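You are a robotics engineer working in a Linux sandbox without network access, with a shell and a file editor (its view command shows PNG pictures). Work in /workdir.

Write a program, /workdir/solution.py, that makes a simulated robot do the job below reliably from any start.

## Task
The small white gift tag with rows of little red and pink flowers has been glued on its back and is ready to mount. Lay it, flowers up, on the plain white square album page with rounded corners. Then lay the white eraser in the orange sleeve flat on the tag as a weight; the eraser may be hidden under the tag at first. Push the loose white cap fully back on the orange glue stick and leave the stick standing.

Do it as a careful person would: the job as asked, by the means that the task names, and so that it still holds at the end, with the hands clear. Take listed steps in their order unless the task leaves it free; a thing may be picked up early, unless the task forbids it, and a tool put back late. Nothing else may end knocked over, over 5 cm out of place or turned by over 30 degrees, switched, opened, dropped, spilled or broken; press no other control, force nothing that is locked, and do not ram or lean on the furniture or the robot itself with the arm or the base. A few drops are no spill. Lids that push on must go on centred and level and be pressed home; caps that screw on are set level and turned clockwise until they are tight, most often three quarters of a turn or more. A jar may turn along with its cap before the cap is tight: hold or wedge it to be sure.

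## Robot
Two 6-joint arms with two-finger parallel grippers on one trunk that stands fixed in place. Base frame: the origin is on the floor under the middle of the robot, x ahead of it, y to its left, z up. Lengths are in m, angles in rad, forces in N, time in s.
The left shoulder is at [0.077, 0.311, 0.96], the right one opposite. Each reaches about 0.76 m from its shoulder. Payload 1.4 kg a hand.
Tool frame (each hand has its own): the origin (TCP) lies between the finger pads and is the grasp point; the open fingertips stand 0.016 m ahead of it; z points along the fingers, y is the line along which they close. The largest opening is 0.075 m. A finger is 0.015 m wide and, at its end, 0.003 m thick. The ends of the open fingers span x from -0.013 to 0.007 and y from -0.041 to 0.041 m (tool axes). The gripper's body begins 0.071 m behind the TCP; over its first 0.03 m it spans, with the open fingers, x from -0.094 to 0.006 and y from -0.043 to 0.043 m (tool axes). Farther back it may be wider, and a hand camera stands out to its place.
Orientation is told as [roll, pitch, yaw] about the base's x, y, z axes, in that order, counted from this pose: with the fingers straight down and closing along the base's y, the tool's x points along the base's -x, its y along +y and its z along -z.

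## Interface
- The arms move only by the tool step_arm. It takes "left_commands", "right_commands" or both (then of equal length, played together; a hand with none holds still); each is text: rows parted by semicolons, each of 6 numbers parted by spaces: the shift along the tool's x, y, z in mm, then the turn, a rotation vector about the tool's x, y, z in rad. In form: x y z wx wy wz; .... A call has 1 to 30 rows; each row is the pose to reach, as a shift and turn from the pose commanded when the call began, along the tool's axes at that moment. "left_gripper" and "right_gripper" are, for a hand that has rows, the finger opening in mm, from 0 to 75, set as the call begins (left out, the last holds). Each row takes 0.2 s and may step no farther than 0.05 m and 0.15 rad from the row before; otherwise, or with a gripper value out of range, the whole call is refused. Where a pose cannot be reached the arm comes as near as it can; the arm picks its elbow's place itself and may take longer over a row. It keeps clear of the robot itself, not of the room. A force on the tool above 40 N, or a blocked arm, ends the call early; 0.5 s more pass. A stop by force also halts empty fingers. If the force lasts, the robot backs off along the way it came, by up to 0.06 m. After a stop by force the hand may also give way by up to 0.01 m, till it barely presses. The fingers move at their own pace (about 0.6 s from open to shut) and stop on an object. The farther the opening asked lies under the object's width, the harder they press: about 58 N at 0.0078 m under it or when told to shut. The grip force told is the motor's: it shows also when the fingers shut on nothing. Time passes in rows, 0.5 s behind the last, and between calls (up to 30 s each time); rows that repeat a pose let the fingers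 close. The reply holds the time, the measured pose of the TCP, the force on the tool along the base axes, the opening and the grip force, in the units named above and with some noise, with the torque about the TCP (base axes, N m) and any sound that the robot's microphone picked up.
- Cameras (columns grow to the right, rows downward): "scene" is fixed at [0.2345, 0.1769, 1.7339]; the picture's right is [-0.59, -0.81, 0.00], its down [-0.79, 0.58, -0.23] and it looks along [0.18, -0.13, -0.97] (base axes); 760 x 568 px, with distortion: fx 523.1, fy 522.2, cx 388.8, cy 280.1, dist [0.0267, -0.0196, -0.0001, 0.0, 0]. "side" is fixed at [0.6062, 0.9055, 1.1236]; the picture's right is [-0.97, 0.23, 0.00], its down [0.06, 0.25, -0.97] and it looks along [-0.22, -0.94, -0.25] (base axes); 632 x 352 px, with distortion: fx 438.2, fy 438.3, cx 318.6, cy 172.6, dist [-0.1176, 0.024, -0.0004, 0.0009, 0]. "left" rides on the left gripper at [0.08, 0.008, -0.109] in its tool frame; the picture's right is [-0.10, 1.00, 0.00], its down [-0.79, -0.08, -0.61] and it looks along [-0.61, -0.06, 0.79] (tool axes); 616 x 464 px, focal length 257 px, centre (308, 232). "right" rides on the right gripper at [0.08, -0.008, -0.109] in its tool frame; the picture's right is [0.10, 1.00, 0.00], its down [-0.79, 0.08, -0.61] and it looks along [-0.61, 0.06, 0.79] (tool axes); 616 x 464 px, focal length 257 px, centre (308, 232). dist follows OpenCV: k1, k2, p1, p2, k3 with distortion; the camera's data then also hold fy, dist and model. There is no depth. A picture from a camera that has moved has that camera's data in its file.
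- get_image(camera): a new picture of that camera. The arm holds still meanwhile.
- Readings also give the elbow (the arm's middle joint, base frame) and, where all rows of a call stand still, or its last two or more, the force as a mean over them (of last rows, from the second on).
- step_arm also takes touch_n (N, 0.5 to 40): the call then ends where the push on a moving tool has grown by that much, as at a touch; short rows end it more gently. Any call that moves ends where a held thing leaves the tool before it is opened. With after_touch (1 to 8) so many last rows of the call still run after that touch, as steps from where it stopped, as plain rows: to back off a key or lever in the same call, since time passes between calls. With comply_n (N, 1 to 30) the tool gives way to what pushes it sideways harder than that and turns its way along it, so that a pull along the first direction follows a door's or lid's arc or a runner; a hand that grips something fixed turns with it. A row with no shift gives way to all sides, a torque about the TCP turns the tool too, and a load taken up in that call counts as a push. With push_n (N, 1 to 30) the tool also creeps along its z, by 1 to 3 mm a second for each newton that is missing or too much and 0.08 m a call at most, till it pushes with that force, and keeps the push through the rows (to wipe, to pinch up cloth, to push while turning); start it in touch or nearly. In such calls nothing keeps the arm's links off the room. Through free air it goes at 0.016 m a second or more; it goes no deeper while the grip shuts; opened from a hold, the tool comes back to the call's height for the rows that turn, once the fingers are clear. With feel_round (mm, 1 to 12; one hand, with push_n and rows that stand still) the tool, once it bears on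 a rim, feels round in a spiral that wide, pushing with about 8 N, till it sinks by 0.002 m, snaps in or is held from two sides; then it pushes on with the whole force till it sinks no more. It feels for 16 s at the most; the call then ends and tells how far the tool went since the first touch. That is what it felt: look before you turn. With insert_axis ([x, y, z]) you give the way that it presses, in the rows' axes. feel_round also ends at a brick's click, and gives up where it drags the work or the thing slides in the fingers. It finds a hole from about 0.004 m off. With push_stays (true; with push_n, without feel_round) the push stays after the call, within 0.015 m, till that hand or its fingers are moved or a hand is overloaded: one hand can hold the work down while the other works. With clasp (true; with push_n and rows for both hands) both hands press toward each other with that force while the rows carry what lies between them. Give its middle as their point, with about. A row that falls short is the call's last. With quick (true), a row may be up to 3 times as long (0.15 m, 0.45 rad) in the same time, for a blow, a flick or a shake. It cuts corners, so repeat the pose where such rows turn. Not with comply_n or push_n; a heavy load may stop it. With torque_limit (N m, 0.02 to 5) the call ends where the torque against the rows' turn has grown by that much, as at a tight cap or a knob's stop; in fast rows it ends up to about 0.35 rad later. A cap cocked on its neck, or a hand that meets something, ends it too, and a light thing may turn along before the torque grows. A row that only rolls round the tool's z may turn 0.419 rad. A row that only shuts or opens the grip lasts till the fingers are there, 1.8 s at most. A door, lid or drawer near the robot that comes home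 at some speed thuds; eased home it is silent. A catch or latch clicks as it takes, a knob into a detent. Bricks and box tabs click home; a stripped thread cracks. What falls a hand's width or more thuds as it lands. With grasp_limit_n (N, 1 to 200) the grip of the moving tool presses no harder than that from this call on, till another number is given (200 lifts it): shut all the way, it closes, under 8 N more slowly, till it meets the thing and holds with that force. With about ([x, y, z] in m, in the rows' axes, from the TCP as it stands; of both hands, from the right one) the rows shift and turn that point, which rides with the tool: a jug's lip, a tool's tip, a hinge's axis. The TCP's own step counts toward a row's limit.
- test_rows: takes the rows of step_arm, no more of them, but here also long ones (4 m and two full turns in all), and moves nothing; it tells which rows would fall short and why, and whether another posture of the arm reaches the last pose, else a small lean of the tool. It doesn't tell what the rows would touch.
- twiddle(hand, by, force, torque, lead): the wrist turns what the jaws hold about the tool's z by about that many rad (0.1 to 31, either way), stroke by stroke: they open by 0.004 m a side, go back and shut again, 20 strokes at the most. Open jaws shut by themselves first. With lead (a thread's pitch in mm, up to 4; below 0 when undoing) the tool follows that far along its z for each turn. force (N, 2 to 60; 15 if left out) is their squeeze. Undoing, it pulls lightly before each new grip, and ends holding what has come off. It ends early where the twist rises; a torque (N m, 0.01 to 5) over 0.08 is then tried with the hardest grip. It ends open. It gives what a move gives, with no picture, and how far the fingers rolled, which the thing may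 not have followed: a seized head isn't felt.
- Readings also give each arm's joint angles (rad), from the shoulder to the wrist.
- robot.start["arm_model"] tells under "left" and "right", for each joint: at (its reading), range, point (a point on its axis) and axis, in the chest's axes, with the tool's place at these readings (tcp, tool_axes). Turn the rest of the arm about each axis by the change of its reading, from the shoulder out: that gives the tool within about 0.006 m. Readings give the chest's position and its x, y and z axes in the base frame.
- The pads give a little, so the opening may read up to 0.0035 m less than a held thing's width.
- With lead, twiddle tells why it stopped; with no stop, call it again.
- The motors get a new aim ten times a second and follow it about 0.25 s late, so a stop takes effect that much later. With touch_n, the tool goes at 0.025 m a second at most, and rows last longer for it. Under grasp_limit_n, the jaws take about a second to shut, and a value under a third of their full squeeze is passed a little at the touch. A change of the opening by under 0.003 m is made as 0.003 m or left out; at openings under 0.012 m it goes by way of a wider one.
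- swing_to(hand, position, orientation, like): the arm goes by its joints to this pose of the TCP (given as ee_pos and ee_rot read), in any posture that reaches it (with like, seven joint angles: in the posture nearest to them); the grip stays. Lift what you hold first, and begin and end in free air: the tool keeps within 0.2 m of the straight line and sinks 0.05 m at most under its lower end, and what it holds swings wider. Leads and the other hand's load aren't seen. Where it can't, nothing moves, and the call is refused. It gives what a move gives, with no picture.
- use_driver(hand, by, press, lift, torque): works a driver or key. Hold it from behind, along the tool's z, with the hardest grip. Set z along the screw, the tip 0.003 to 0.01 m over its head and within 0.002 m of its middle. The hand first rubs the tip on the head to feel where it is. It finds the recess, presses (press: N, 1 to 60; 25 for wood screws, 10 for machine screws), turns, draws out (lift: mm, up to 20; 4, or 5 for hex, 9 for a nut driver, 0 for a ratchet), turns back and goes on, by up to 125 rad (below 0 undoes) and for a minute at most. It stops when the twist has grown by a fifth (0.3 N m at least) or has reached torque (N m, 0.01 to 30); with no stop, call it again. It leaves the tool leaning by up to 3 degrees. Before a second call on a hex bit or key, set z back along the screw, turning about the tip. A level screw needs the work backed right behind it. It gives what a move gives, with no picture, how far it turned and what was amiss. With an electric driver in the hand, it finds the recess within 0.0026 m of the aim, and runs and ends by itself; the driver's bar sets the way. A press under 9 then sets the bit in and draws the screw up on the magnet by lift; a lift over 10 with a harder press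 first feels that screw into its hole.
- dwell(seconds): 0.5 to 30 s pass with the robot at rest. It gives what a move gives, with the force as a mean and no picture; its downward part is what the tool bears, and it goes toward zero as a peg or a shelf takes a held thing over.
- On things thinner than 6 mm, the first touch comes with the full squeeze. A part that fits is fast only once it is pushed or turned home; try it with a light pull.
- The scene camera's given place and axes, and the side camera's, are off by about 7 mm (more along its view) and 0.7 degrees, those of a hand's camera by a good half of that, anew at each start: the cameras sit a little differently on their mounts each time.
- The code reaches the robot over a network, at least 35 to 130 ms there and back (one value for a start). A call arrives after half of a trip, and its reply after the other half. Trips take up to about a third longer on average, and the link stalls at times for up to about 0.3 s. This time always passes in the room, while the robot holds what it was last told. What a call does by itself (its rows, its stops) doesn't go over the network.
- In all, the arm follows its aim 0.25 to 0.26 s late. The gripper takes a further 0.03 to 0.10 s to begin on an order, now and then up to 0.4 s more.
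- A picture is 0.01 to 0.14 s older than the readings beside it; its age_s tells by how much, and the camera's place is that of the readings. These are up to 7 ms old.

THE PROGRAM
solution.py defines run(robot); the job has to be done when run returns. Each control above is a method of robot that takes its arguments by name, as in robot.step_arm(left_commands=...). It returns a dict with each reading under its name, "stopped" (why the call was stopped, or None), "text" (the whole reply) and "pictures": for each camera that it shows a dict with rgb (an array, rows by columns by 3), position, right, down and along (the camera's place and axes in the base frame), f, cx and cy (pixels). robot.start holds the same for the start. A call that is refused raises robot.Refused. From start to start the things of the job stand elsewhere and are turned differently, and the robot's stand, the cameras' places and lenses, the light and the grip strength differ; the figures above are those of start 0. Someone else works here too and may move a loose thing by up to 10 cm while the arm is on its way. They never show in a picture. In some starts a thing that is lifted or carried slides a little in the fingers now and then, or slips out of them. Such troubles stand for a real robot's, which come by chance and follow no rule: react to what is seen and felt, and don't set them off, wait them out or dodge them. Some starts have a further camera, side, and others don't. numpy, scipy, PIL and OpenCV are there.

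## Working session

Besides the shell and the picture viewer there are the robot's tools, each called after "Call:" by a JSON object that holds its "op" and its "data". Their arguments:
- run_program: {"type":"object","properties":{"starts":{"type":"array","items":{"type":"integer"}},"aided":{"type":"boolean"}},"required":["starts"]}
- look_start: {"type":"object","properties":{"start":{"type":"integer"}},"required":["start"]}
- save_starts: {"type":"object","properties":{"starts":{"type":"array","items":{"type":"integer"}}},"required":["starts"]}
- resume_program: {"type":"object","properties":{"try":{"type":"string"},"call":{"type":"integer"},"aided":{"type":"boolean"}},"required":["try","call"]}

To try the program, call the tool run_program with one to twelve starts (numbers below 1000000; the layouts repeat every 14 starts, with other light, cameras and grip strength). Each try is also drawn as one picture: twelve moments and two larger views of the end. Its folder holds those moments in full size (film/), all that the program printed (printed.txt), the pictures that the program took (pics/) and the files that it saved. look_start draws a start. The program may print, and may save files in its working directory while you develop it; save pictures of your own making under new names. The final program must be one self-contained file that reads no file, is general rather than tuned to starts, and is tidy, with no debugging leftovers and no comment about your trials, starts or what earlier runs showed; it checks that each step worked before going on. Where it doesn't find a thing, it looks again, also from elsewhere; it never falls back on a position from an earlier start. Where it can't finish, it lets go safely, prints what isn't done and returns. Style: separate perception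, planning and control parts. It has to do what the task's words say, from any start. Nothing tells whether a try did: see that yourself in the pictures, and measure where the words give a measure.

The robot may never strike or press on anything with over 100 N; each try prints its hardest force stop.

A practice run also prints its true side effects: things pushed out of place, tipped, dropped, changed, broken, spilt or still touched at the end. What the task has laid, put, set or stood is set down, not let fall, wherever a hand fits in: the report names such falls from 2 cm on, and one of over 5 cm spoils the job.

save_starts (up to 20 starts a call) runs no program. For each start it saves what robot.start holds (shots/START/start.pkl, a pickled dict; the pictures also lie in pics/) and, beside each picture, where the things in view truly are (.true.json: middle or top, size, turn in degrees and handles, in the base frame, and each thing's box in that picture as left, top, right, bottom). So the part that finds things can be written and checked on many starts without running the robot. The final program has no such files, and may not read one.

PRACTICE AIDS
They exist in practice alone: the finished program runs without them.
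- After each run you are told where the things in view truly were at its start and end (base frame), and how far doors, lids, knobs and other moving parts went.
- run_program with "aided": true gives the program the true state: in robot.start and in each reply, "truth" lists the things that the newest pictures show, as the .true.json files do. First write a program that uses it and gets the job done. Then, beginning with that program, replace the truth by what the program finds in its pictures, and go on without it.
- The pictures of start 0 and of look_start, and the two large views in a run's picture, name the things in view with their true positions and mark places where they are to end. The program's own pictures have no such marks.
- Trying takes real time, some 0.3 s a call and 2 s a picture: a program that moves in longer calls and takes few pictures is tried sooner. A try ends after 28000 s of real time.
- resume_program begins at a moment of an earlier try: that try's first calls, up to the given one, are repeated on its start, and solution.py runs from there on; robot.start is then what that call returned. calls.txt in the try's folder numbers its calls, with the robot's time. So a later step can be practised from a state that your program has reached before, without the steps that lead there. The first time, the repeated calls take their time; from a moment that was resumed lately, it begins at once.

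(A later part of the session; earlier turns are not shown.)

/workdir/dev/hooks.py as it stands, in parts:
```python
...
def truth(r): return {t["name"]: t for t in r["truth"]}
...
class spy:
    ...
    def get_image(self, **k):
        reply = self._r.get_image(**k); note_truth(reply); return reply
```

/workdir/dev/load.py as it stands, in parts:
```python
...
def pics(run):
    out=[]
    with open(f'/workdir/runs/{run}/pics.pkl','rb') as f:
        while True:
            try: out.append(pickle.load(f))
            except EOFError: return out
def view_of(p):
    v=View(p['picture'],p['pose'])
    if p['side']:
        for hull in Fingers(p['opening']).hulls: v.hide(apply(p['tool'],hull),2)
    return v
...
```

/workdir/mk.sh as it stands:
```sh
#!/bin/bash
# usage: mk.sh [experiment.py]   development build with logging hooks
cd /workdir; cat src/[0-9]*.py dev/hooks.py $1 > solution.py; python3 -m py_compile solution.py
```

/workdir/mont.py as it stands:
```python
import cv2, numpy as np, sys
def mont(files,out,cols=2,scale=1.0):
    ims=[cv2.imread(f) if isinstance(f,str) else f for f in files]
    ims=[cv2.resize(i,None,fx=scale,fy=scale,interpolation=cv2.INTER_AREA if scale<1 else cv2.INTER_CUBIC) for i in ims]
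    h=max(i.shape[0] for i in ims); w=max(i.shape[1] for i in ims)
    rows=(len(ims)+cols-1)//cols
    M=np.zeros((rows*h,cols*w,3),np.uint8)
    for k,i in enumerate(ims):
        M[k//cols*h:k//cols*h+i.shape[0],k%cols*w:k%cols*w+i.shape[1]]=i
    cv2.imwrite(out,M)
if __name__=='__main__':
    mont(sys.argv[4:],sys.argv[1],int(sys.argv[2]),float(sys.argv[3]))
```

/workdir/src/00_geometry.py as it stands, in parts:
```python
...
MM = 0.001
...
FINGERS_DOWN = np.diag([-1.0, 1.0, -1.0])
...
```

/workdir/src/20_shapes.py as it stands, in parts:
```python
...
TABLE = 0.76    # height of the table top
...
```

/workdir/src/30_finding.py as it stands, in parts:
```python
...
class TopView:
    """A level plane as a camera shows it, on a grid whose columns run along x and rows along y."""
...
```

View /workdir/v/a.png

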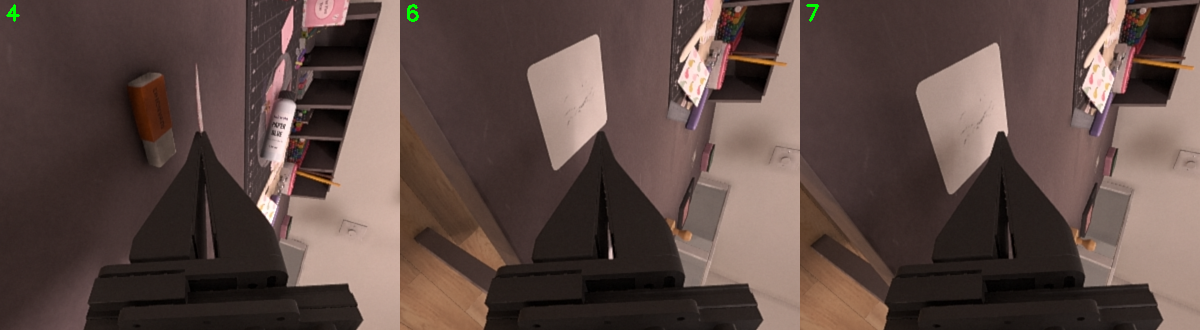

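```bash
cd /workdir && sed -n 1,32p runs/038_start1/calls.txt | cut -c1-170; ls dev
```

```text
1 1.6 s swing_to
2 2.4 s step_arm
3 2.5 s get_image
4 4.4 s swing_to
5 5.3 s step_arm
6 5.4 s get_image
7 6.7 s step_arm
8 8.1 s swing_to
9 8.9 s step_arm
10 11.3 s step_arm
11 11.4 s get_image
12 13.3 s step_arm
13 13.4 s get_image
14 14.2 s step_arm
15 15.1 s step_arm
16 16.7 s step_arm
17 17.7 s step_arm
18 19.3 s step_arm
19 21.1 s step_arm
20 21.2 s get_image
21 21.4 s get_image
22 27.1 s step_arm
23 27.2 s get_image
24 29.0 s step_arm
25 29.3 s get_image
26 30.4 s step_arm
27 31.2 s step_arm
28 32.0 s step_arm
29 33.4 s step_arm
30 36.0 s step_arm
31 37.2 s step_arm
32 38.4 s step_arm
b1.py
b2.py
b3.py
b4.py
b5.py
b6.py
bundle.py
capcommon.py
common.py
e1.py
e10.py
e11.py
e12.py
e13.py
e14.py
e15.py
e16.py
e17.py
e18.py
e2.py
e3.py
e4.py
e5.py
e6.py
e7.py
e8.py
e9.py
fing.pkl
fingfit.py
hooks.py
kin.py
lib.py
lint.py
load.py
rows.pkl
rs.sh
show.py
sub.py
t1.py
t10.py
t11.py
t12.py
t13.py
t14.py
t15.py
t16.py
t17.py
t2.py
t3.py
t4.py
t5.py
t6.py
t7.py
t8.py
t9.py
v1.py
x1.py
x2.py
x3.py
x4.py
x5.py
x6.py
x7.py
x8.py
```

```bash
cd /workdir && head -30 dev/x8.py; head -20 dev/x4.py
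```

```text
from load import *
for name in ('031_start7','031_start9','031_start10'):
    s=int(name.split('start')[1]); P=pics(name); st=start(s)
    for side in('left','right'):
        K=Kinematics(st,side)
        r=make_pose(st[side+'_ee_pos'],Rotation.from_euler('xyz',st[side+'_ee_rot']).as_matrix()@FINGERS_DOWN)
        m=inverse(r)@camera_pose(st['pictures'][side]); sc=np.repeat([1e3,57.3],3)
        D=np.array([step_between(nominal_mount(side),inverse(K.forward(p['joints']))@camera_pose(p['picture']))*sc for p in P if p['side']==side])
        print(name,side,'start',step_between(nominal_mount(side),m)*sc,'median',np.median(D,0),'iqr',np.ptp(np.percentile(D,[16,84],axis=0),axis=0)/2)
print(st['left_ee_pos'],st['left_ee_rot'],list(st['pictures']['left']['position']),list(st['pictures']['left']['along']))
# collect true tool poses
from load import *
import re
rows=[]
for run in sorted(glob.glob('runs/03[012]_start*')):
    name=run[5:]; s=int(name.split('start')[1]); P=pics(name); st=start(s)
    K={side:Kinematics(st,side) for side in('left','right')}
    for k,p in enumerate(P):
        if not p['side'] or 'truth' not in p: continue
        v=view_of(p); v.lean_doubt=2*DEG; v.rise_doubt=10*MM
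        for tn,kind,off in(('album page',PAGE_KIND,0),('floral tag',TAG_KIND,np.pi/2),('glue stick',STICK_KIND,0)):
            t=p['truth'].get(tn)
            if not t or t['tilt']>0 : continue
            if tn=='floral tag' and t['centre'][2]!=0.772: continue
            if (tn=='glue stick')!=(p['side']=='right'): continue
            if tn=='glue stick':
                c=p['truth'].get('glue stick cap')
                if c and .838<c['centre'][2]<.86 and c['tilt']<10: continue
                if 22*MM<p['opening']<26*MM:
                    held=inverse(Attitude(0,64*DEG).at([0,0],-1,28))@flat_pose([0,0,TABLE]); v.hide(apply(p['tool']@held,CAP_HULL),4)
```

```bash
cd /workdir && cat > dev/x9.py <<'EOF'
FORCE=None
def run(robot):
    r=robot.start
    R=Rotation.from_euler("xyz",r["left_ee_rot"]).as_matrix()@FINGERS_DOWN
    d=R.T@np.array([-66,-276,0.])
    def rows(n,a,b): return "; ".join("%.2f %.2f %.2f 0 0 0"%tuple(d*(b-a)*(k+1)/n) for k in range(n))
    def show(r):
        t=truth(robot.get_image(camera="left")).get('floral tag')
        print("t %.1f"%r["t"],r["left_ee_pos"],r["left_width"],r["left_grip_force"],r["stopped"],r.get("heard",""),t and (t['centre'],t['tilt']))
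    if FORCE: show(robot.step_arm(left_commands="0 0 0 0 0 0;0 0 0 0 0 0",left_gripper=0,grasp_limit_n=FORCE))
    for k in range(6): show(robot.step_arm(left_commands=rows(4,k/6,(k+1)/6)))
EOF
./mk.sh dev/x9.py
```

```text
(no output)
```

Call:
{"op": "resume_program", "data": {"try": "038_start1", "call": 19, "aided": true}}

```text
start 1: the program ran to its end; ended at 30 s after 12 calls; force stops 0; side effects: none; picture: runs/039_start1/film.png
truly, at the start (base frame, m): floral tag middle [0.499, 0.26, 0.772], turned -90.0 degrees; album page middle [0.464, -0.014, 0.76], turned -2.0 degrees; eraser middle [0.5, 0.26, 0.766], turned -90.0 degrees; glue stick middle [0.477, -0.237, 0.803], turned -41.0 degrees; glue stick cap middle [0.44, -0.15, 0.777], turned -90.0 degrees; glue core middle [0.477, -0.237, 0.823], slid to -0.0 (shut 0.0, open 0.012); glue stick knob middle [0.477, -0.237, 0.764], turned to -0.0 degrees (shut 0.0, open 720.0)
truly, at the end (base frame, m): floral tag middle [0.473, 0.101, 0.76], turned -87.0 degrees; album page middle [0.464, -0.014, 0.76], turned -2.0 degrees; eraser middle [0.5, 0.26, 0.766], turned -90.0 degrees; glue stick middle [0.477, -0.237, 0.803], turned -41.0 degrees; glue stick cap middle [0.44, -0.15, 0.777], turned -90.0 degrees; glue core middle [0.477, -0.237, 0.823], slid to -0.0 (shut 0.0, open 0.012); glue stick knob middle [0.477, -0.237, 0.764], turned to -0.0 degrees (shut 0.0, open 720.0); pear card middle [0.775, -0.118, 0.776], turned 23.0 degrees; bone folder middle [0.786, -0.061, 0.765], turned -174.0 degrees; sewing clip middle [0.767, 0.152, 0.765], turned 4.0 degrees; clip jaw middle [0.769, 0.152, 0.768], turned to 2.0 degrees (shut 0.0, open 32.0); glue bottle middle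 [0.801, 0.114, 0.782], turned 146.0 degrees; offcut card middle [0.779, -0.171, 0.76], turned 19.0 degrees; booklet cover middle [0.814, 0.142, 0.764], turned to -0.0 degrees (shut 0.0, open 178.0); booklet middle [0.814, 0.143, 0.763], turned -78.0 degrees
truly, parts that move: glue core slides from 0 (shut) to 12 (open) mm: -0 at the start, -0 to -0 on the way, -0 at the end; glue stick knob turns from 0 (shut) to 720 (open) degrees: -0 at the start, -0 to -0 on the way, -0 at the end; tag end turns from 0 (shut) to 80 (open) degrees: 0 at the start, 0 to 0 on the way, 0 at the end; clip jaw turns from 0 (shut) to 32 (open) degrees: 2 at the start, 2 to 2 on the way, 2 at the end; tin lid turns from 0 (shut) to 115 (open) degrees: -0 at the start, -0 to -0 on the way, -0 at the end; booklet cover turns from 0 (shut) to 178 (open) degrees: -0 at the start, -0 to -0 on the way, -0 at the end; tag end turns from 0 (shut) to 80 (open) degrees: 0 at the start, 0 to 0 on the way, 0 at the end; tag end turns from 0 (shut) to 80 (open) degrees: -0 at the start, -0 to -0 on the way, -0 at the end
t 22.5 [0.4524, 0.2132, 0.8285] 0.0 12.7 None  ([0.489, 0.217, 0.798], 31)
t 24.1 [0.4425, 0.1659, 0.8326] 0.0 12.7 None  ([0.483, 0.17, 0.802], 30)
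t 25.6 [0.433, 0.1212, 0.8326] 0.0 13.1 None  ([0.474, 0.127, 0.802], 30)
t 27.1 [0.421, 0.0744, 0.8329] 0.0 2.5 None  ([0.473, 0.101, 0.76], 0)
t 28.6 [0.4124, 0.0295, 0.8357] 0.0 2.0 None  ([0.473, 0.101, 0.76], 0)
t 30.1 [0.401, -0.0165, 0.835] 0.0 1.7 None  ([0.473, 0.101, 0.76], 0)
```

```bash
cd /workdir && sed -i 's/^FORCE=None/FORCE=200/' dev/x9.py && ./mk.sh dev/x9.py
```

```text
(no output)
```

Call:
{"op": "resume_program", "data": {"try": "038_start1", "call": 19, "aided": true}}

```text
start 1: the program ran to its end; ended at 31 s after 14 calls; force stops 0; side effects: tag floral is still touched; picture: runs/040_start1/film.png
truly, at the start (base frame, m): floral tag middle [0.499, 0.26, 0.772], turned -90.0 degrees; album page middle [0.464, -0.014, 0.76], turned -2.0 degrees; eraser middle [0.5, 0.26, 0.766], turned -90.0 degrees; glue stick middle [0.477, -0.237, 0.803], turned -41.0 degrees; glue stick cap middle [0.44, -0.15, 0.777], turned -90.0 degrees; glue core middle [0.477, -0.237, 0.823], slid to -0.0 (shut 0.0, open 0.012); glue stick knob middle [0.477, -0.237, 0.764], turned to -0.0 degrees (shut 0.0, open 720.0)
truly, at the end (base frame, m): floral tag middle [0.441, -0.006, 0.801], turned -90.0 degrees; album page middle [0.464, -0.014, 0.76], turned -2.0 degrees; eraser middle [0.5, 0.26, 0.766], turned -90.0 degrees; glue stick middle [0.477, -0.237, 0.803], turned -41.0 degrees; glue stick cap middle [0.44, -0.15, 0.777], turned -90.0 degrees; glue core middle [0.477, -0.237, 0.823], slid to -0.0 (shut 0.0, open 0.012); glue stick knob middle [0.477, -0.237, 0.764], turned to -0.0 degrees (shut 0.0, open 720.0); pear card middle [0.775, -0.118, 0.776], turned 23.0 degrees; bone folder middle [0.786, -0.061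, 0.765], turned -174.0 degrees; sewing clip middle [0.767, 0.152, 0.765], turned 4.0 degrees; clip jaw middle [0.769, 0.152, 0.768], turned to 2.0 degrees (shut 0.0, open 32.0); glue bottle middle [0.801, 0.114, 0.782], turned 146.0 degrees; offcut card middle [0.779, -0.171, 0.76], turned 19.0 degrees; booklet cover middle [0.814, 0.142, 0.764], turned to -0.0 degrees (shut 0.0, open 178.0); booklet middle [0.814, 0.143, 0.763], turned -78.0 degrees
truly, parts that move: glue core slides from 0 (shut) to 12 (open) mm: -0 at the start, -0 to -0 on the way, -0 at the end; glue stick knob turns from 0 (shut) to 720 (open) degrees: -0 at the start, -0 to -0 on the way, -0 at the end; clip jaw turns from 0 (shut) to 32 (open) degrees: 2 at the start, 2 to 2 on the way, 2 at the end; tag end turns from 0 (shut) to 80 (open) degrees: 0 at the start, 0 to 0 on the way, 0 at the end; tin lid turns from 0 (shut) to 115 (open) degrees: -0 at the start, -0 to -0 on the way, -0 at the end; booklet cover turns from 0 (shut) to 178 (open) degrees: -0 at the start, -0 to -0 on the way, -0 at the end; tag end turns from 0 (shut) to 80 (open) degrees: -0 at the start, -0 to -0 on the way, -0 at the end; tag end turns from 0 (shut) to 80 (open) degrees: -0 at the start, -0 to -0 on the way, -0 at the end
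t 22.1 [0.468, 0.2581, 0.8302] 0.0 13.1 None  ([0.503, 0.26, 0.801], 30)
t 23.6 [0.4522, 0.2126, 0.8291] 0.0 12.7 None  ([0.488, 0.216, 0.799], 31)
t 25.2 [0.4443, 0.1671, 0.8328] 0.0 13.1 None  ([0.482, 0.172, 0.803], 30)
t 26.6 [0.4327, 0.1209, 0.8325] 0.0 13.5 None  ([0.471, 0.127, 0.803], 30)
t 28.2 [0.4231, 0.0748, 0.8357] 0.0 13.1 None  ([0.463, 0.082, 0.805], 30)
t 29.7 [0.4116, 0.0289, 0.8351] 0.0 13.3 None  ([0.452, 0.037, 0.804], 30)
t 31.2 [0.4004, -0.0157, 0.8334] 0.0 13.3 None  ([0.442, -0.006, 0.801], 31)
```

```bash
cd /workdir && sed -i 's/^FORCE=200/FORCE=10/' dev/x9.py && ./mk.sh dev/x9.py
```

```text
(no output)
```

Call:
{"op": "resume_program", "data": {"try": "038_start1", "call": 19, "aided": true}}

```text
start 1: the program ran to its end; ended at 31 s after 14 calls; force stops 0; side effects: tag floral is still touched; picture: runs/041_start1/film.png
truly, at the start (base frame, m): floral tag middle [0.499, 0.26, 0.772], turned -90.0 degrees; album page middle [0.464, -0.014, 0.76], turned -2.0 degrees; eraser middle [0.5, 0.26, 0.766], turned -90.0 degrees; glue stick middle [0.477, -0.237, 0.803], turned -41.0 degrees; glue stick cap middle [0.44, -0.15, 0.777], turned -90.0 degrees; glue core middle [0.477, -0.237, 0.823], slid to -0.0 (shut 0.0, open 0.012); glue stick knob middle [0.477, -0.237, 0.764], turned to -0.0 degrees (shut 0.0, open 720.0)
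truly, at the end (base frame, m): floral tag middle [0.445, -0.007, 0.799], turned -90.0 degrees; album page middle [0.464, -0.014, 0.76], turned -2.0 degrees; eraser middle [0.5, 0.26, 0.766], turned -90.0 degrees; glue stick middle [0.477, -0.237, 0.803], turned -41.0 degrees; glue stick cap middle [0.44, -0.15, 0.777], turned -90.0 degrees; glue core middle [0.477, -0.237, 0.823], slid to -0.0 (shut 0.0, open 0.012); glue stick knob middle [0.477, -0.237, 0.764], turned to -0.0 degrees (shut 0.0, open 720.0); pear card middle [0.775, -0.118, 0.776], turned 23.0 degrees; bone folder middle [0.786, -0.061, 0.765], turned -174.0 degrees; sewing clip middle [0.767, 0.152, 0.765], turned 4.0 degrees; clip jaw middle [0.769, 0.152, 0.768], turned to 2.0 degrees (shut 0.0, open 32.0); glue bottle middle [0.801, 0.114, 0.782], turned 146.0 degrees; offcut card middle [0.779, -0.171, 0.76], turned 19.0 degrees; booklet cover middle [0.814, 0.142, 0.764], turned to -0.0 degrees (shut 0.0, open 178.0); booklet middle [0.814, 0.143, 0.763], turned -78.0 degrees
truly, parts that move: glue core slides from 0 (shut) to 12 (open) mm: -0 at the start, -0 to -0 on the way, -0 at the end; glue stick knob turns from 0 (shut) to 720 (open) degrees: -0 at the start, -0 to -0 on the way, -0 at the end; clip jaw turns from 0 (shut) to 32 (open) degrees: 2 at the start, 2 to 2 on the way, 2 at the end; tag end turns from 0 (shut) to 80 (open) degrees: 0 at the start, 0 to 0 on the way, 0 at the end; tin lid turns from 0 (shut) to 115 (open) degrees: -0 at the start, -0 to -0 on the way, -0 at the end; booklet cover turns from 0 (shut) to 178 (open) degrees: -0 at the start, -0 to -0 on the way, -0 at the end; tag end turns from 0 (shut) to 80 (open) degrees: -0 at the start, -0 to -0 on the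 way, -0 at the end; tag end turns from 0 (shut) to 80 (open) degrees: -0 at the start, -0 to -0 on the way, -0 at the end
t 22.1 [0.468, 0.2581, 0.8302] 0.0 13.1 None  ([0.503, 0.26, 0.801], 30)
t 23.6 [0.4522, 0.2126, 0.8291] 0.0 12.7 None  ([0.488, 0.216, 0.799], 31)
t 25.2 [0.4438, 0.1667, 0.8335] 0.0 13.1 None  ([0.482, 0.171, 0.804], 30)
t 26.7 [0.4325, 0.1203, 0.8328] 0.0 12.4 None  ([0.475, 0.126, 0.801], 30)
t 28.2 [0.4234, 0.0751, 0.8351] 0.0 11.8 None  ([0.467, 0.082, 0.802], 30)
t 29.7 [0.4112, 0.0292, 0.8351] 0.0 12.0 None  ([0.456, 0.038, 0.802], 30)
t 31.2 [0.3999, -0.016, 0.8338] 0.0 11.7 None  ([0.445, -0.007, 0.799], 31)
```

```bash
cd /workdir && cat > dev/v2.py <<'EOF'
from load import *
ims=[]
for run,k in (('038_start1',0),('038_start1',14),('038_start8',0),('038_start8',1),('036_start23',0),('036_start23',1),('036_start26',1),('036_start25',1),('036_start20',1),('036_start19',1)):
    p=pics(run)[k]; v=view_of(p)
    top=TopView(v,TABLE,np.array([[0.22,-0.12],[0.62,0.42]]),1.6*MM)
    im=(top.rgb*top.valid[...,None]).clip(0,255).astype('uint8')[...,::-1].copy(); cv2.putText(im,f'{run[4:]}:{k}',(3,15),0,.5,(0,255,0),1); ims.append(im)
mont(ims,'v/a.png',5,1)
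EOF
python3 dev/v2.py
```

```text
(no output)
```

View /workdir/v/a.png

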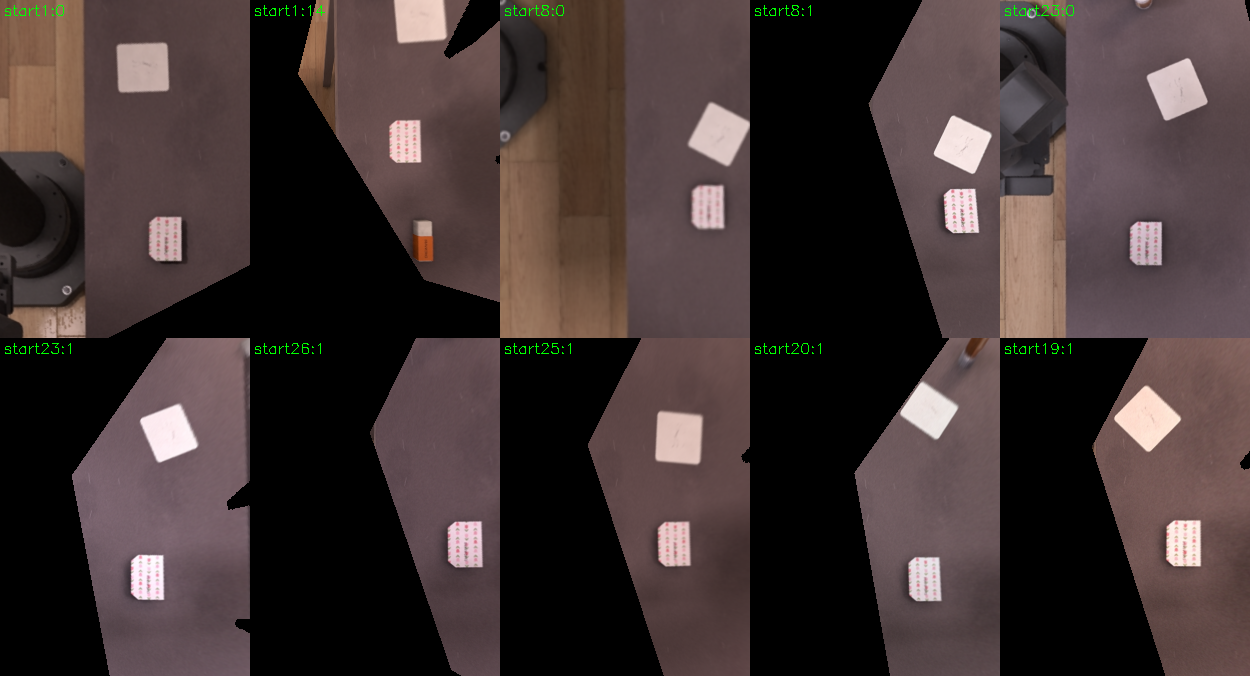

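```bash
cd /workdir; ls; wc -l src/*; cat mk.sh mkfinal.sh
```

```text
__pycache__
crops.py
dev
mk.sh
mkfinal.sh
mont.py
pics
plot.py
runs
shots
solution.py
src
src_v1
src_v2
src_v3
start0
summ.py
v
  111 src/00_geometry.py
  228 src/10_vision.py
  143 src/20_shapes.py
  279 src/30_finding.py
  113 src/40_kinematics.py
  185 src/50_planning.py
  181 src/60_control.py
  494 src/70_job.py
 1734 total
#!/bin/bash
# usage: mk.sh [experiment.py]   development build with logging hooks
cd /workdir; cat src/[0-9]*.py dev/hooks.py $1 > solution.py; python3 -m py_compile solution.py
#!/bin/bash
# the final program: the sources without the lines that only serve development
cd /workdir; cat src/[0-9]*.py | grep -v '# DEV$' > solution.py; python3 -m py_compile solution.py && python3 dev/lint.py
```

```bash
cd /workdir; cat src/70_job*
```

```text
# ======================================================================================
# The job
# ======================================================================================

class Scene:
    """Where the things were seen last, and the ways to look for them."""

    def __init__(self, robot):
        self.robot, self.places = robot, {}

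    def survey(self, *kinds):
        """Notes where the scene camera shows these things."""
        picture = self.robot.get_image(camera="scene")["pictures"]["scene"]
        view = View(picture)
        keep(view, picture)  # DEV
        for kind in kinds:
            sighting = locate(view, kind)
            if sighting:
                self.places[kind] = kind.grounded(view, sighting.pose)
        return view

    def likely_places(self, arm, kind):
        """Places to look for a thing, from the likeliest to a sweep over the arm's side."""
        if kind in self.places:
            yield self.places.pop(kind)
        if arm.load is None:
            arm.park()
        view, base = self.survey(kind), arm.kinematics.base
        if kind in self.places:
            yield self.places.pop(kind)
        yield from sorted(kind.hints(view), key=lambda hint: level_distance(hint[:3, 3], base))[:3]
        for reach, angle in product((0.40, 0.54), (0, 25, -20, 45)):
            toward_middle = heading(-np.sign(base[1]) * angle * DEG)
            yield flat_pose(base * [1, 1, 0] + reach * toward_middle + kind.height * UP)

    def note(self, arm, kind, sighting):
        """Keeps what a hand's camera has shown, and lets the arm's calibration learn from it."""
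        pose = arm.calibration.level_by(arm.joints, sighting.pose, kind.height, kind.levels)
        self.places[kind] = pose
        return pose

    def seek(self, arm, kind):
        """Finds a thing with the hand's camera from above and gives its pose."""
        for place in self.likely_places(arm, kind):
            for _ in range(2):
                arm.travel(self.planner(arm).looking(place))
                sighting = locate(arm.look(), kind, place)
                if not sighting:
                    break
                aimed_at, place = place, self.note(arm, kind, sighting)
                if level_distance(aimed_at[:3, 3], place[:3, 3]) < 0.06:
                    return place
        raise Trouble(f"the {kind.name} is not to be seen")

    def recall(self, arm, kind):
        return self.places[kind] if kind in self.places else self.seek(arm, kind)

    def track(self, arm, kind, view=None, leeway=0.015):
        """Measures a thing anew from close by and makes sure that it has stayed in place."""
        expected, view = self.places.pop(kind), view or arm.look()
        sighting = (locate_near(view, kind, expected, 25) or locate(view, kind)
                    or confirm(view, kind, expected))
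        if not sighting:
            raise Trouble(f"the {kind.name} is no longer in its place")
        pose = self.note(arm, kind, sighting)
        say("  track", kind.name, step_between(expected, pose) * np.repeat([1e3, 57.3], 3))  # DEV
        if level_distance(pose[:3, 3], expected[:3, 3]) > leeway:
            raise Trouble(f"the {kind.name} has moved")
        return pose

    def planner(self, arm):
        """A planner that keeps clear of the stick and, with the left hand, of the cap."""
        standing = [(STICK_KIND, NECK_TOP)] + [(CAP_KIND, CAP_HEIGHT)] * (arm.side == "left")
        return Planner(arm.kinematics, [(self.places[kind][:3, 3], height)
                                        for kind, height in standing if kind in self.places])


class Step:
    """One step of the job.

    Its `attempt` looks, acts and checks, and raises Trouble in order to be tried again. `aim` tells
    the step in words, and `opening` is that of the fingers round the thing to take.
    """

    TRIES = 6
    aim, opening = "", FULL_OPENING

    def __init__(self, scene, arm):
        self.scene, self.arm = scene, arm

    def carry_out(self):
        """Tries till the step has worked, and tells whether it has."""
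        reason = None
        for count in range(self.TRIES):
            try:
                if count:
                    self.back_off(start_over=count % 2 == 0)
                self.attempt()
                return True
            except Trouble as trouble:
                reason = trouble
                res("TROUBLE", reason, true_all(self.arm.robot))  # DEV
        with suppress(Trouble):
            self.give_up()
        print(f"Not done: {self.aim}, because {reason}.")
        return False

    def attempt(self):
        raise NotImplementedError

    def back_off(self, start_over):
        """Gets clear after a failure; to start over, it also empties the hand."""
        self.arm.lift(0.02, pace=0.005)
        if start_over:
            self.put_back()

    def give_up(self):
        self.arm.lift(0.02, pace=0.005)
        self.put_back()

    def put_back(self):
        """Sets down what the hand holds where it was taken."""
        arm = self.arm
        if arm.load is not None:
            arm.climb()
            arm.move(arm.aloft(arm.source), shifted(arm.source, 0.02 * UP))
            arm.move(arm.source, pace=0.004)
            self.release()

    def grasp(self, thing, width, force):
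        """Shuts the fingers on the thing that stands between them at this pose."""
        arm = self.arm
        load, source = inverse(arm.pose) @ thing, arm.pose
        load[1, 3] = 0    # the fingers centre it
        arm.grip(0, 6, grasp_limit_n=force)
        if abs(arm.opening - width) > 6 * MM:
            arm.grip(self.opening)
            raise Trouble("the fingers have missed")
        arm.load, arm.source = load, source

    def release(self):
        self.arm.load = None
        self.arm.grip(self.opening, 4)
        self.arm.lift(0.05, pace=0.008, hold=1)

    def check_grip(self):
        if self.arm.opening < 8 * MM:
            self.arm.load = None
            raise Trouble("the load has slipped out of the fingers")

    def look_past_load(self, shape, hull):
        """Measures how the load sits in the hand by now, and gives the view with it left out."""
        self.check_grip()
        arm, view = self.arm, self.arm.look()
        old = arm.load  # DEV
        arm.load = locate_held(view, shape, arm.pose, arm.load)
        change = step_between(old, arm.load) * np.repeat([1e3, 57.3], 3)  # DEV
        if abs(change).max() > 2.5: res("SLID", change)  # DEV
        view.hide(apply(arm.pose @ arm.load, hull), 2)
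        return view


class TagStep(Step):
    aim, opening = "laying the tag on the page", TAG_OPENING

    def __init__(self, scene, arm):
        super().__init__(scene, arm)
        self.twist = 0.0    # how the tag is turned against the hand that holds it
        self.yaw = None     # how it was turned when it was let go
        self.laid = None    # its pose on the page, shifted from the page's middle

    def attempt(self):
        if self.arm.load is None:
            if self.yaw is not None and self.lies_on_page():
                return
            self.scene.survey(TAG_KIND, PAGE_KIND, STICK_KIND, CAP_KIND)
            self.take()
        self.lay()
        if not self.lies_on_page():
            raise Trouble("the tag does not lie on the page")

    def take(self):
        """Slips one finger under the edge that overhangs the eraser, lifts it and pinches."""
        scene, arm = self.scene, self.arm
        tag = scene.seek(arm, TAG_KIND)
        scene.places[ERASER_KIND] = flat_pose([*tag[:2, 3], TABLE], yaw_of(tag) + np.pi / 2)
        arm.grip(self.opening, 1)
        arm.travel(scene.planner(arm).tag_pick(tag).tip_at(tag, -42, 30))
        tag = scene.track(arm, TAG_KIND, leeway=0.025)
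        pinch = scene.planner(arm).tag_pick(tag)
        arm.settle(pinch.tip_at(tag, -36, 4.5), (1.5 * MM, 1.2 * MM))
        tag = scene.track(arm, TAG_KIND)
        arm.settle(pinch.tip_at(tag, -34, 4.5), (1.5 * MM, 1.0 * MM))
        arm.move(pinch.tip_at(tag, -15, 4.5), pace=0.004)
        arm.move(pinch.tip_at(tag, -15, 10), pace=0.003)
        arm.lift(8 * MM, pace=0.003, hold=2, opening=0, grasp_limit_n=10)
        source = arm.pose
        arm.lift(25 * MM, pace=0.006, hold=1)
        if not card_shows(arm.look(), arm.pose):
            raise Trouble("the tag is not between the fingers")
        arm.load, arm.source = np.eye(4), source
        self.twist = yaw_of(scene.places.pop(TAG_KIND)) - pinch.yaw

    def track_page(self, leeway):
        view = self.arm.look()
        view.hide(apply(self.arm.pose, PINCHED_TAG), 2)
        return self.scene.track(self.arm, PAGE_KIND, view, leeway)

    def lay(self):
        """Sets the tag's far edge on the page, opens and draws the finger out from under it."""
        scene, arm = self.scene, self.arm
        scene.survey(PAGE_KIND)
        page = scene.recall(arm, PAGE_KIND)
        pinch = scene.planner(arm).tag_lay(page, arm.pose)
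        arm.move(shifted(pinch.laying(page, 25), -0.02 * pinch.ahead), hold=1)
        page = self.track_page(0.04)
        pinch = scene.planner(arm).tag_lay(page, arm.pose)
        arm.move(pinch.laying(page, 9), pace=0.006, hold=1)
        page = self.track_page(0.015)
        arm.settle(pinch.laying(page), (1.5 * MM, 1.5 * MM), TIP)
        arm.load, self.yaw = None, pinch.yaw + self.twist
        arm.grip(8 * MM, 3)
        arm.move(pinch.lowering(page, 14 * DEG, self.opening), pinch.tip_at(page, -38, 11),
                 pace=0.003, opening=self.opening)
        arm.move(pinch.tip_at(page, -46, 40))

    def lies_on_page(self):
        self.arm.grip(FULL_OPENING, 1)
        page = self.scene.seek(self.arm, PAGE_KIND)
        tag = locate_flowers(self.arm.look(), page, self.yaw)
        if tag is None or level_distance(tag[:3, 3], page[:3, 3]) > 0.018:
            return False
        self.laid = shifted(tag, -page[:3, 3])
        res("tag on page", self.laid[:2, 3] / MM, round(wrapped(yaw_of(tag) - yaw_of(page), np.pi / 2) / DEG), true_offset(self.arm.robot, "floral tag", "album page"))  # DEV
        return True

    def back_off(self, start_over):
        """The tag stays in the hand, since it is hard to take again."""
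        super().back_off(start_over=False)

    def release(self):
        arm = self.arm
        arm.load = None
        arm.grip(self.opening, 3)
        arm.move(shifted(arm.pose, -0.025 * heading(bearing(arm.pose[:3, 2]))), pace=0.004)


class EraserStep(Step):
    aim, opening = "laying the eraser on the tag", FULL_OPENING

    def __init__(self, scene, arm, laid_tag):
        super().__init__(scene, arm)
        self.laid_tag = laid_tag
        self.dip = None    # of the fingers that hold the eraser

    def tag(self):
        return shifted(self.laid_tag, self.scene.recall(self.arm, PAGE_KIND)[:3, 3])

    def attempt(self):
        if self.arm.load is None:
            self.take()
        self.lay()
        self.inspect()

    def take(self):
        scene, arm = self.scene, self.arm
        arm.grip(self.opening, 1)
        tag, eraser = self.tag(), scene.seek(arm, ERASER_KIND)
        arm.move(scene.planner(arm).eraser_pick(eraser, tag).at(eraser, 0, 50), hold=1)
        eraser = scene.track(arm, ERASER_KIND)
        taking = scene.planner(arm).eraser_pick(eraser, tag)
        arm.settle(taking.at(eraser, 2, 17, TIP), (2 * MM, 3 * MM), TIP)
        eraser = scene.track(arm, ERASER_KIND)
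        arm.settle(taking.at(eraser, 2, 5.5, TIP), (1.5 * MM, 1.2 * MM), TIP)
        self.grasp(eraser, ERASER_LENGTH, 15)
        self.dip = taking.dip
        arm.lift(20 * MM, pace=0.006, hold=1)
        self.look_past_load(SLEEVE, ERASER_CORNERS)

    def lay(self):
        """Lowers the eraser in steps, and at each looks anew at it and at the page."""
        scene, arm = self.scene, self.arm
        laying = scene.planner(arm).eraser_lay(self.tag(), self.dip)

        def over_tag(up):
            yaw = bearing(laying.rotation @ arm.load[:3, 0])
            return flat_pose(self.tag()[:3, 3] + up * MM * UP, yaw) @ inverse(arm.load)

        for up, pace, leeway in ((25, 0.012, 0.025), (10, 0.005, 0.015)):
            arm.move(over_tag(up), pace=pace, hold=1)
            scene.track(arm, PAGE_KIND, self.look_past_load(SLEEVE, ERASER_CORNERS), leeway)
            res("  eraser z", (apply(arm.pose @ arm.load, 6 * MM * UP) - scene.places[PAGE_KIND][:3, 3]) / MM, true_offset(arm.robot, "eraser", "album page")[1:2])  # DEV
        arm.settle(over_tag(2), (1.5 * MM, 1.2 * MM), arm.load[:3, 3])
        scene.places[ERASER_KIND] = arm.pose @ arm.load
        self.release()

    def inspect(self):
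        """Makes sure that the eraser lies flat in the middle of the tag."""
        view = self.arm.look()
        weight = locate_near(view, WEIGHT_KIND, self.scene.places[ERASER_KIND], 45)
        if not weight:
            raise Trouble("the eraser does not lie flat where it was laid")
        view.hide(apply(weight.pose, ERASER_CORNERS))
        self.scene.track(self.arm, PAGE_KIND, view)
        res("eraser", (weight.position - self.tag()[:3, 3]) / MM, true_offset(self.arm.robot, "eraser", "floral tag"))  # DEV
        if level_distance(weight.position, self.tag()[:3, 3]) > 0.012:
            raise Trouble("the eraser does not lie on the tag")


class CapStep(Step):
    aim, opening = "pushing the cap on the glue stick", CAP_OPENING

    def __init__(self, scene, arm):
        super().__init__(scene, arm)
        self.dip = self.yaw = None    # of the fingers that hold the cap over the stick
        self.hooked = self.home = False

    @property
    def engaged(self):
        """Whether the held cap is on the neck, so that lifting it may lift the stick."""
        return self.hooked and self.arm.load is not None

    @property
    def mouth(self):
        """The middle of the cap's opening, in the tool frame."""
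        return self.arm.load[:3, 3]

    def attempt(self):
        if not self.home:
            if self.arm.load is None:
                self.take()
            if not self.engaged:
                self.hook()
            self.work_on()
            self.press_home()
        self.inspect()

    def take(self):
        scene, arm = self.scene, self.arm
        self.hooked = False
        arm.grip(self.opening, 1)
        scene.survey(STICK_KIND, CAP_KIND)
        stick, cap = scene.seek(arm, STICK_KIND), scene.seek(arm, CAP_KIND)
        taking = scene.planner(arm).cap_pick(cap, stick)
        arm.move(taking.at(cap, 0, 110), taking.at(cap, 0, 60), hold=1)
        arm.settle(taking.at(scene.track(arm, CAP_KIND), -1.5, 28), (1.2 * MM, 2 * MM))
        cap = scene.track(arm, CAP_KIND, leeway=0.005)
        self.grasp(flat_pose(cap[:3, 3], taking.yaw), 2 * CAP_RADIUS, 30)
        self.dip = taking.dip
        self.look_past_load(CAP, CAP_HULL)

    def cap_at(self, place, ahead=0, up=0, tilt=(0, 0)):
        """The tool pose with the cap's mouth this many mm from the place, and its left edge raised
        and its near edge dipped by so many degrees."""
        mouth = place + MM * (ahead * heading(self.yaw) + up * UP)
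        rotation = turn(UP * self.yaw) @ turn([tilt[0] * DEG, -tilt[1] * DEG, 0])
        return make_pose(mouth, rotation) @ inverse(self.arm.load)

    def track_neck(self, leeway):
        stick = self.scene.track(self.arm, STICK_KIND, self.look_past_load(CAP, CAP_HULL), leeway)
        return apply(stick, NECK_TOP * UP)

    def hook(self):
        """The cap fits too closely to be aimed on straight. Its near edge is dipped and drawn
        against the neck, which centres the stick, and then it is turned level."""
        arm, planner, dipped = self.arm, self.scene.planner(self.arm), (0, HOOK_TILT)
        stick = self.scene.recall(arm, STICK_KIND)
        if planner.capping_comfort(stick, self.dip) < 0:
            raise Trouble("the cap is not held so that it reaches the stick")
        self.yaw = planner.outward(stick)
        top = self.cap_at(apply(stick, NECK_TOP * UP), 0, 32)
        arm.move(shifted(arm.pose, max(0, top[2, 3] - arm.pose[2, 3] - 0.01) * UP), top, hold=1)
        arm.move(self.cap_at(self.track_neck(0.025), -7, 12, dipped), pace=0.005, hold=1)
        for _ in range(5):
            neck = self.track_neck(0.015)
            goal = self.cap_at(neck, -7, 2, dipped)
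            miss = (apply(goal, self.mouth) - apply(arm.pose, self.mouth)) @ turn(self.yaw * UP)
            res("  over neck", miss / MM, true_offset(arm.robot, "glue stick cap", "glue stick")[1:2])  # DEV
            if np.all(np.abs(miss) < (3 * MM, 1.2 * MM, 1.5 * MM)):
                break
            arm.settle(goal, (1.5 * MM, 1 * MM), self.mouth, 3)
        arm.move(self.cap_at(neck, 4, 1.5, dipped), pace=0.002)
        self.hooked = True
        levelling = ((4, -1.5, 15), (3, -3, 10), (1.5, -5, 5), (0, -6, 0))
        arm.move(*(self.cap_at(neck, ahead, up, (0, tilt)) for ahead, up, tilt in levelling),
                 pace=0.002)

    def seat(self):
        """How far the neck reaches into the held cap, and how far it is off the cap's middle."""
        self.check_grip()
        cap = self.arm.pose @ self.arm.load
        neck = locate_neck(self.arm.look(), cap, self.scene.places[STICK_KIND][:3, 3])
        if neck is None:
            self.hooked = False
            raise Trouble("the stick is not to be seen under the cap")
        self.scene.places[STICK_KIND] = flat_pose([*apply(neck, -NECK_TOP * UP)[:2], TABLE])
        mouth = apply(inverse(neck), cap[:3, 3])
        res("  seat", -mouth / MM, "tilt", turn(-self.yaw * UP) @ neck[:3, 2] / DEG * [1, 1, 0], "z %.1f" % ((TABLE + NECK_TOP - cap[2, 3]) / MM), self.arm.sounds, true_cap(self.arm.robot))  # DEV
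        return -mouth[2], np.hypot(*mouth[:2])

    def above_foot(self):
        """The place at the height of the cap's mouth that lies right above the stick's foot."""
        return np.r_[self.scene.places[STICK_KIND][:2, 3], apply(self.arm.pose, self.mouth)[2]]

    def push(self, force, rock=0):
        """Pushes from right above the stick's foot, while the cap rocks round by some degrees."""
        tilts = [rock * heading(angle * DEG)[:2] for angle in range(0, 361, 30)] if rock else []
        poses = [self.cap_at(self.above_foot(), tilt=tilt) for tilt in [(0, 0), *tilts, (0, 0)]]
        self.arm.press(poses, self.mouth, force)

    def work_on(self):
        """Works the cap over the neck with a light push. If it won't go, it is lifted off."""
        arm = self.arm
        arm.sounds = ""
        depth, off_centre = self.seat()
        for force, rock in ((2.5, 0), (3.5, 0), (3, 5), (4, 7), (6, 0), (4, 7)):
            if off_centre > 2.5 * MM:
                arm.lift(4 * MM, pace=0.003)
                arm.settle(self.cap_at(self.above_foot()), (1 * MM, 2 * MM), self.mouth, 3)
            self.push(force, rock)
            depth, off_centre = self.seat()
            if depth > 5 * MM:
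                return
        self.push(0)
        resting = arm.pose
        arm.lift(10 * MM, pace=0.003)
        self.hooked = self.seat()[0] > -4 * MM
        if self.hooked:
            arm.move(resting, pace=0.003)
        raise Trouble("the cap does not go over the neck")

    def press_home(self):
        """Pushes harder step by step till the cap snaps home, and eases off before it lets go."""
        for force in (5, 9, 12, 15, 18, 21):
            self.push(force)
            depth = self.seat()[0]
            if "snap" in self.arm.sounds:
                break
        self.push(force / 2)
        self.seat()
        self.push(0.5)
        if "snap" not in self.arm.sounds and depth < SEATED_DEPTH - 1 * MM:
            raise Trouble("the cap does not go home")
        self.scene.places[CAPPED_KIND] = self.scene.places.pop(STICK_KIND)
        self.home = True
        self.release()

    def inspect(self):
        """Makes sure that the stick stands with the cap on it."""
        stick = self.scene.seek(self.arm, CAPPED_KIND)
        if not is_capped(self.arm.look(), stick):
            self.scene.places[STICK_KIND], self.home = stick, False
            raise Trouble("the cap is not on the stick")

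    def back_off(self, start_over):
        if not self.engaged:
            super().back_off(start_over)

    def give_up(self):
        """A cap that is on the neck is left there."""
        if self.engaged:
            self.push(0.5)
            self.release()
        else:
            super().give_up()


def clear_away(arm):
    """Parks the arm; if it is held up on the way, it rises a little and tries once more."""
    try:
        arm.park()
    except Trouble:
        with suppress(Trouble):
            arm.lift(0.03)
            arm.park()
    if not arm.parked:
        print(f"Not done: taking the {arm.side} hand clear.")


def run(robot):
    robot = spy(robot)  # DEV
    scene, left, right = Scene(robot), Arm(robot, "left"), Arm(robot, "right")
    clear_away(right)
    tag_step = TagStep(scene, left)
    if tag_step.carry_out():
        EraserStep(scene, left, tag_step.laid).carry_out()
    else:
        print(f"Not done: {EraserStep.aim}, because the tag is not on the page.")
    clear_away(left)
    CapStep(scene, right).carry_out()
    clear_away(right)
    scene.survey()  # DEV
    res("END", true_all(robot))  # DEV
```

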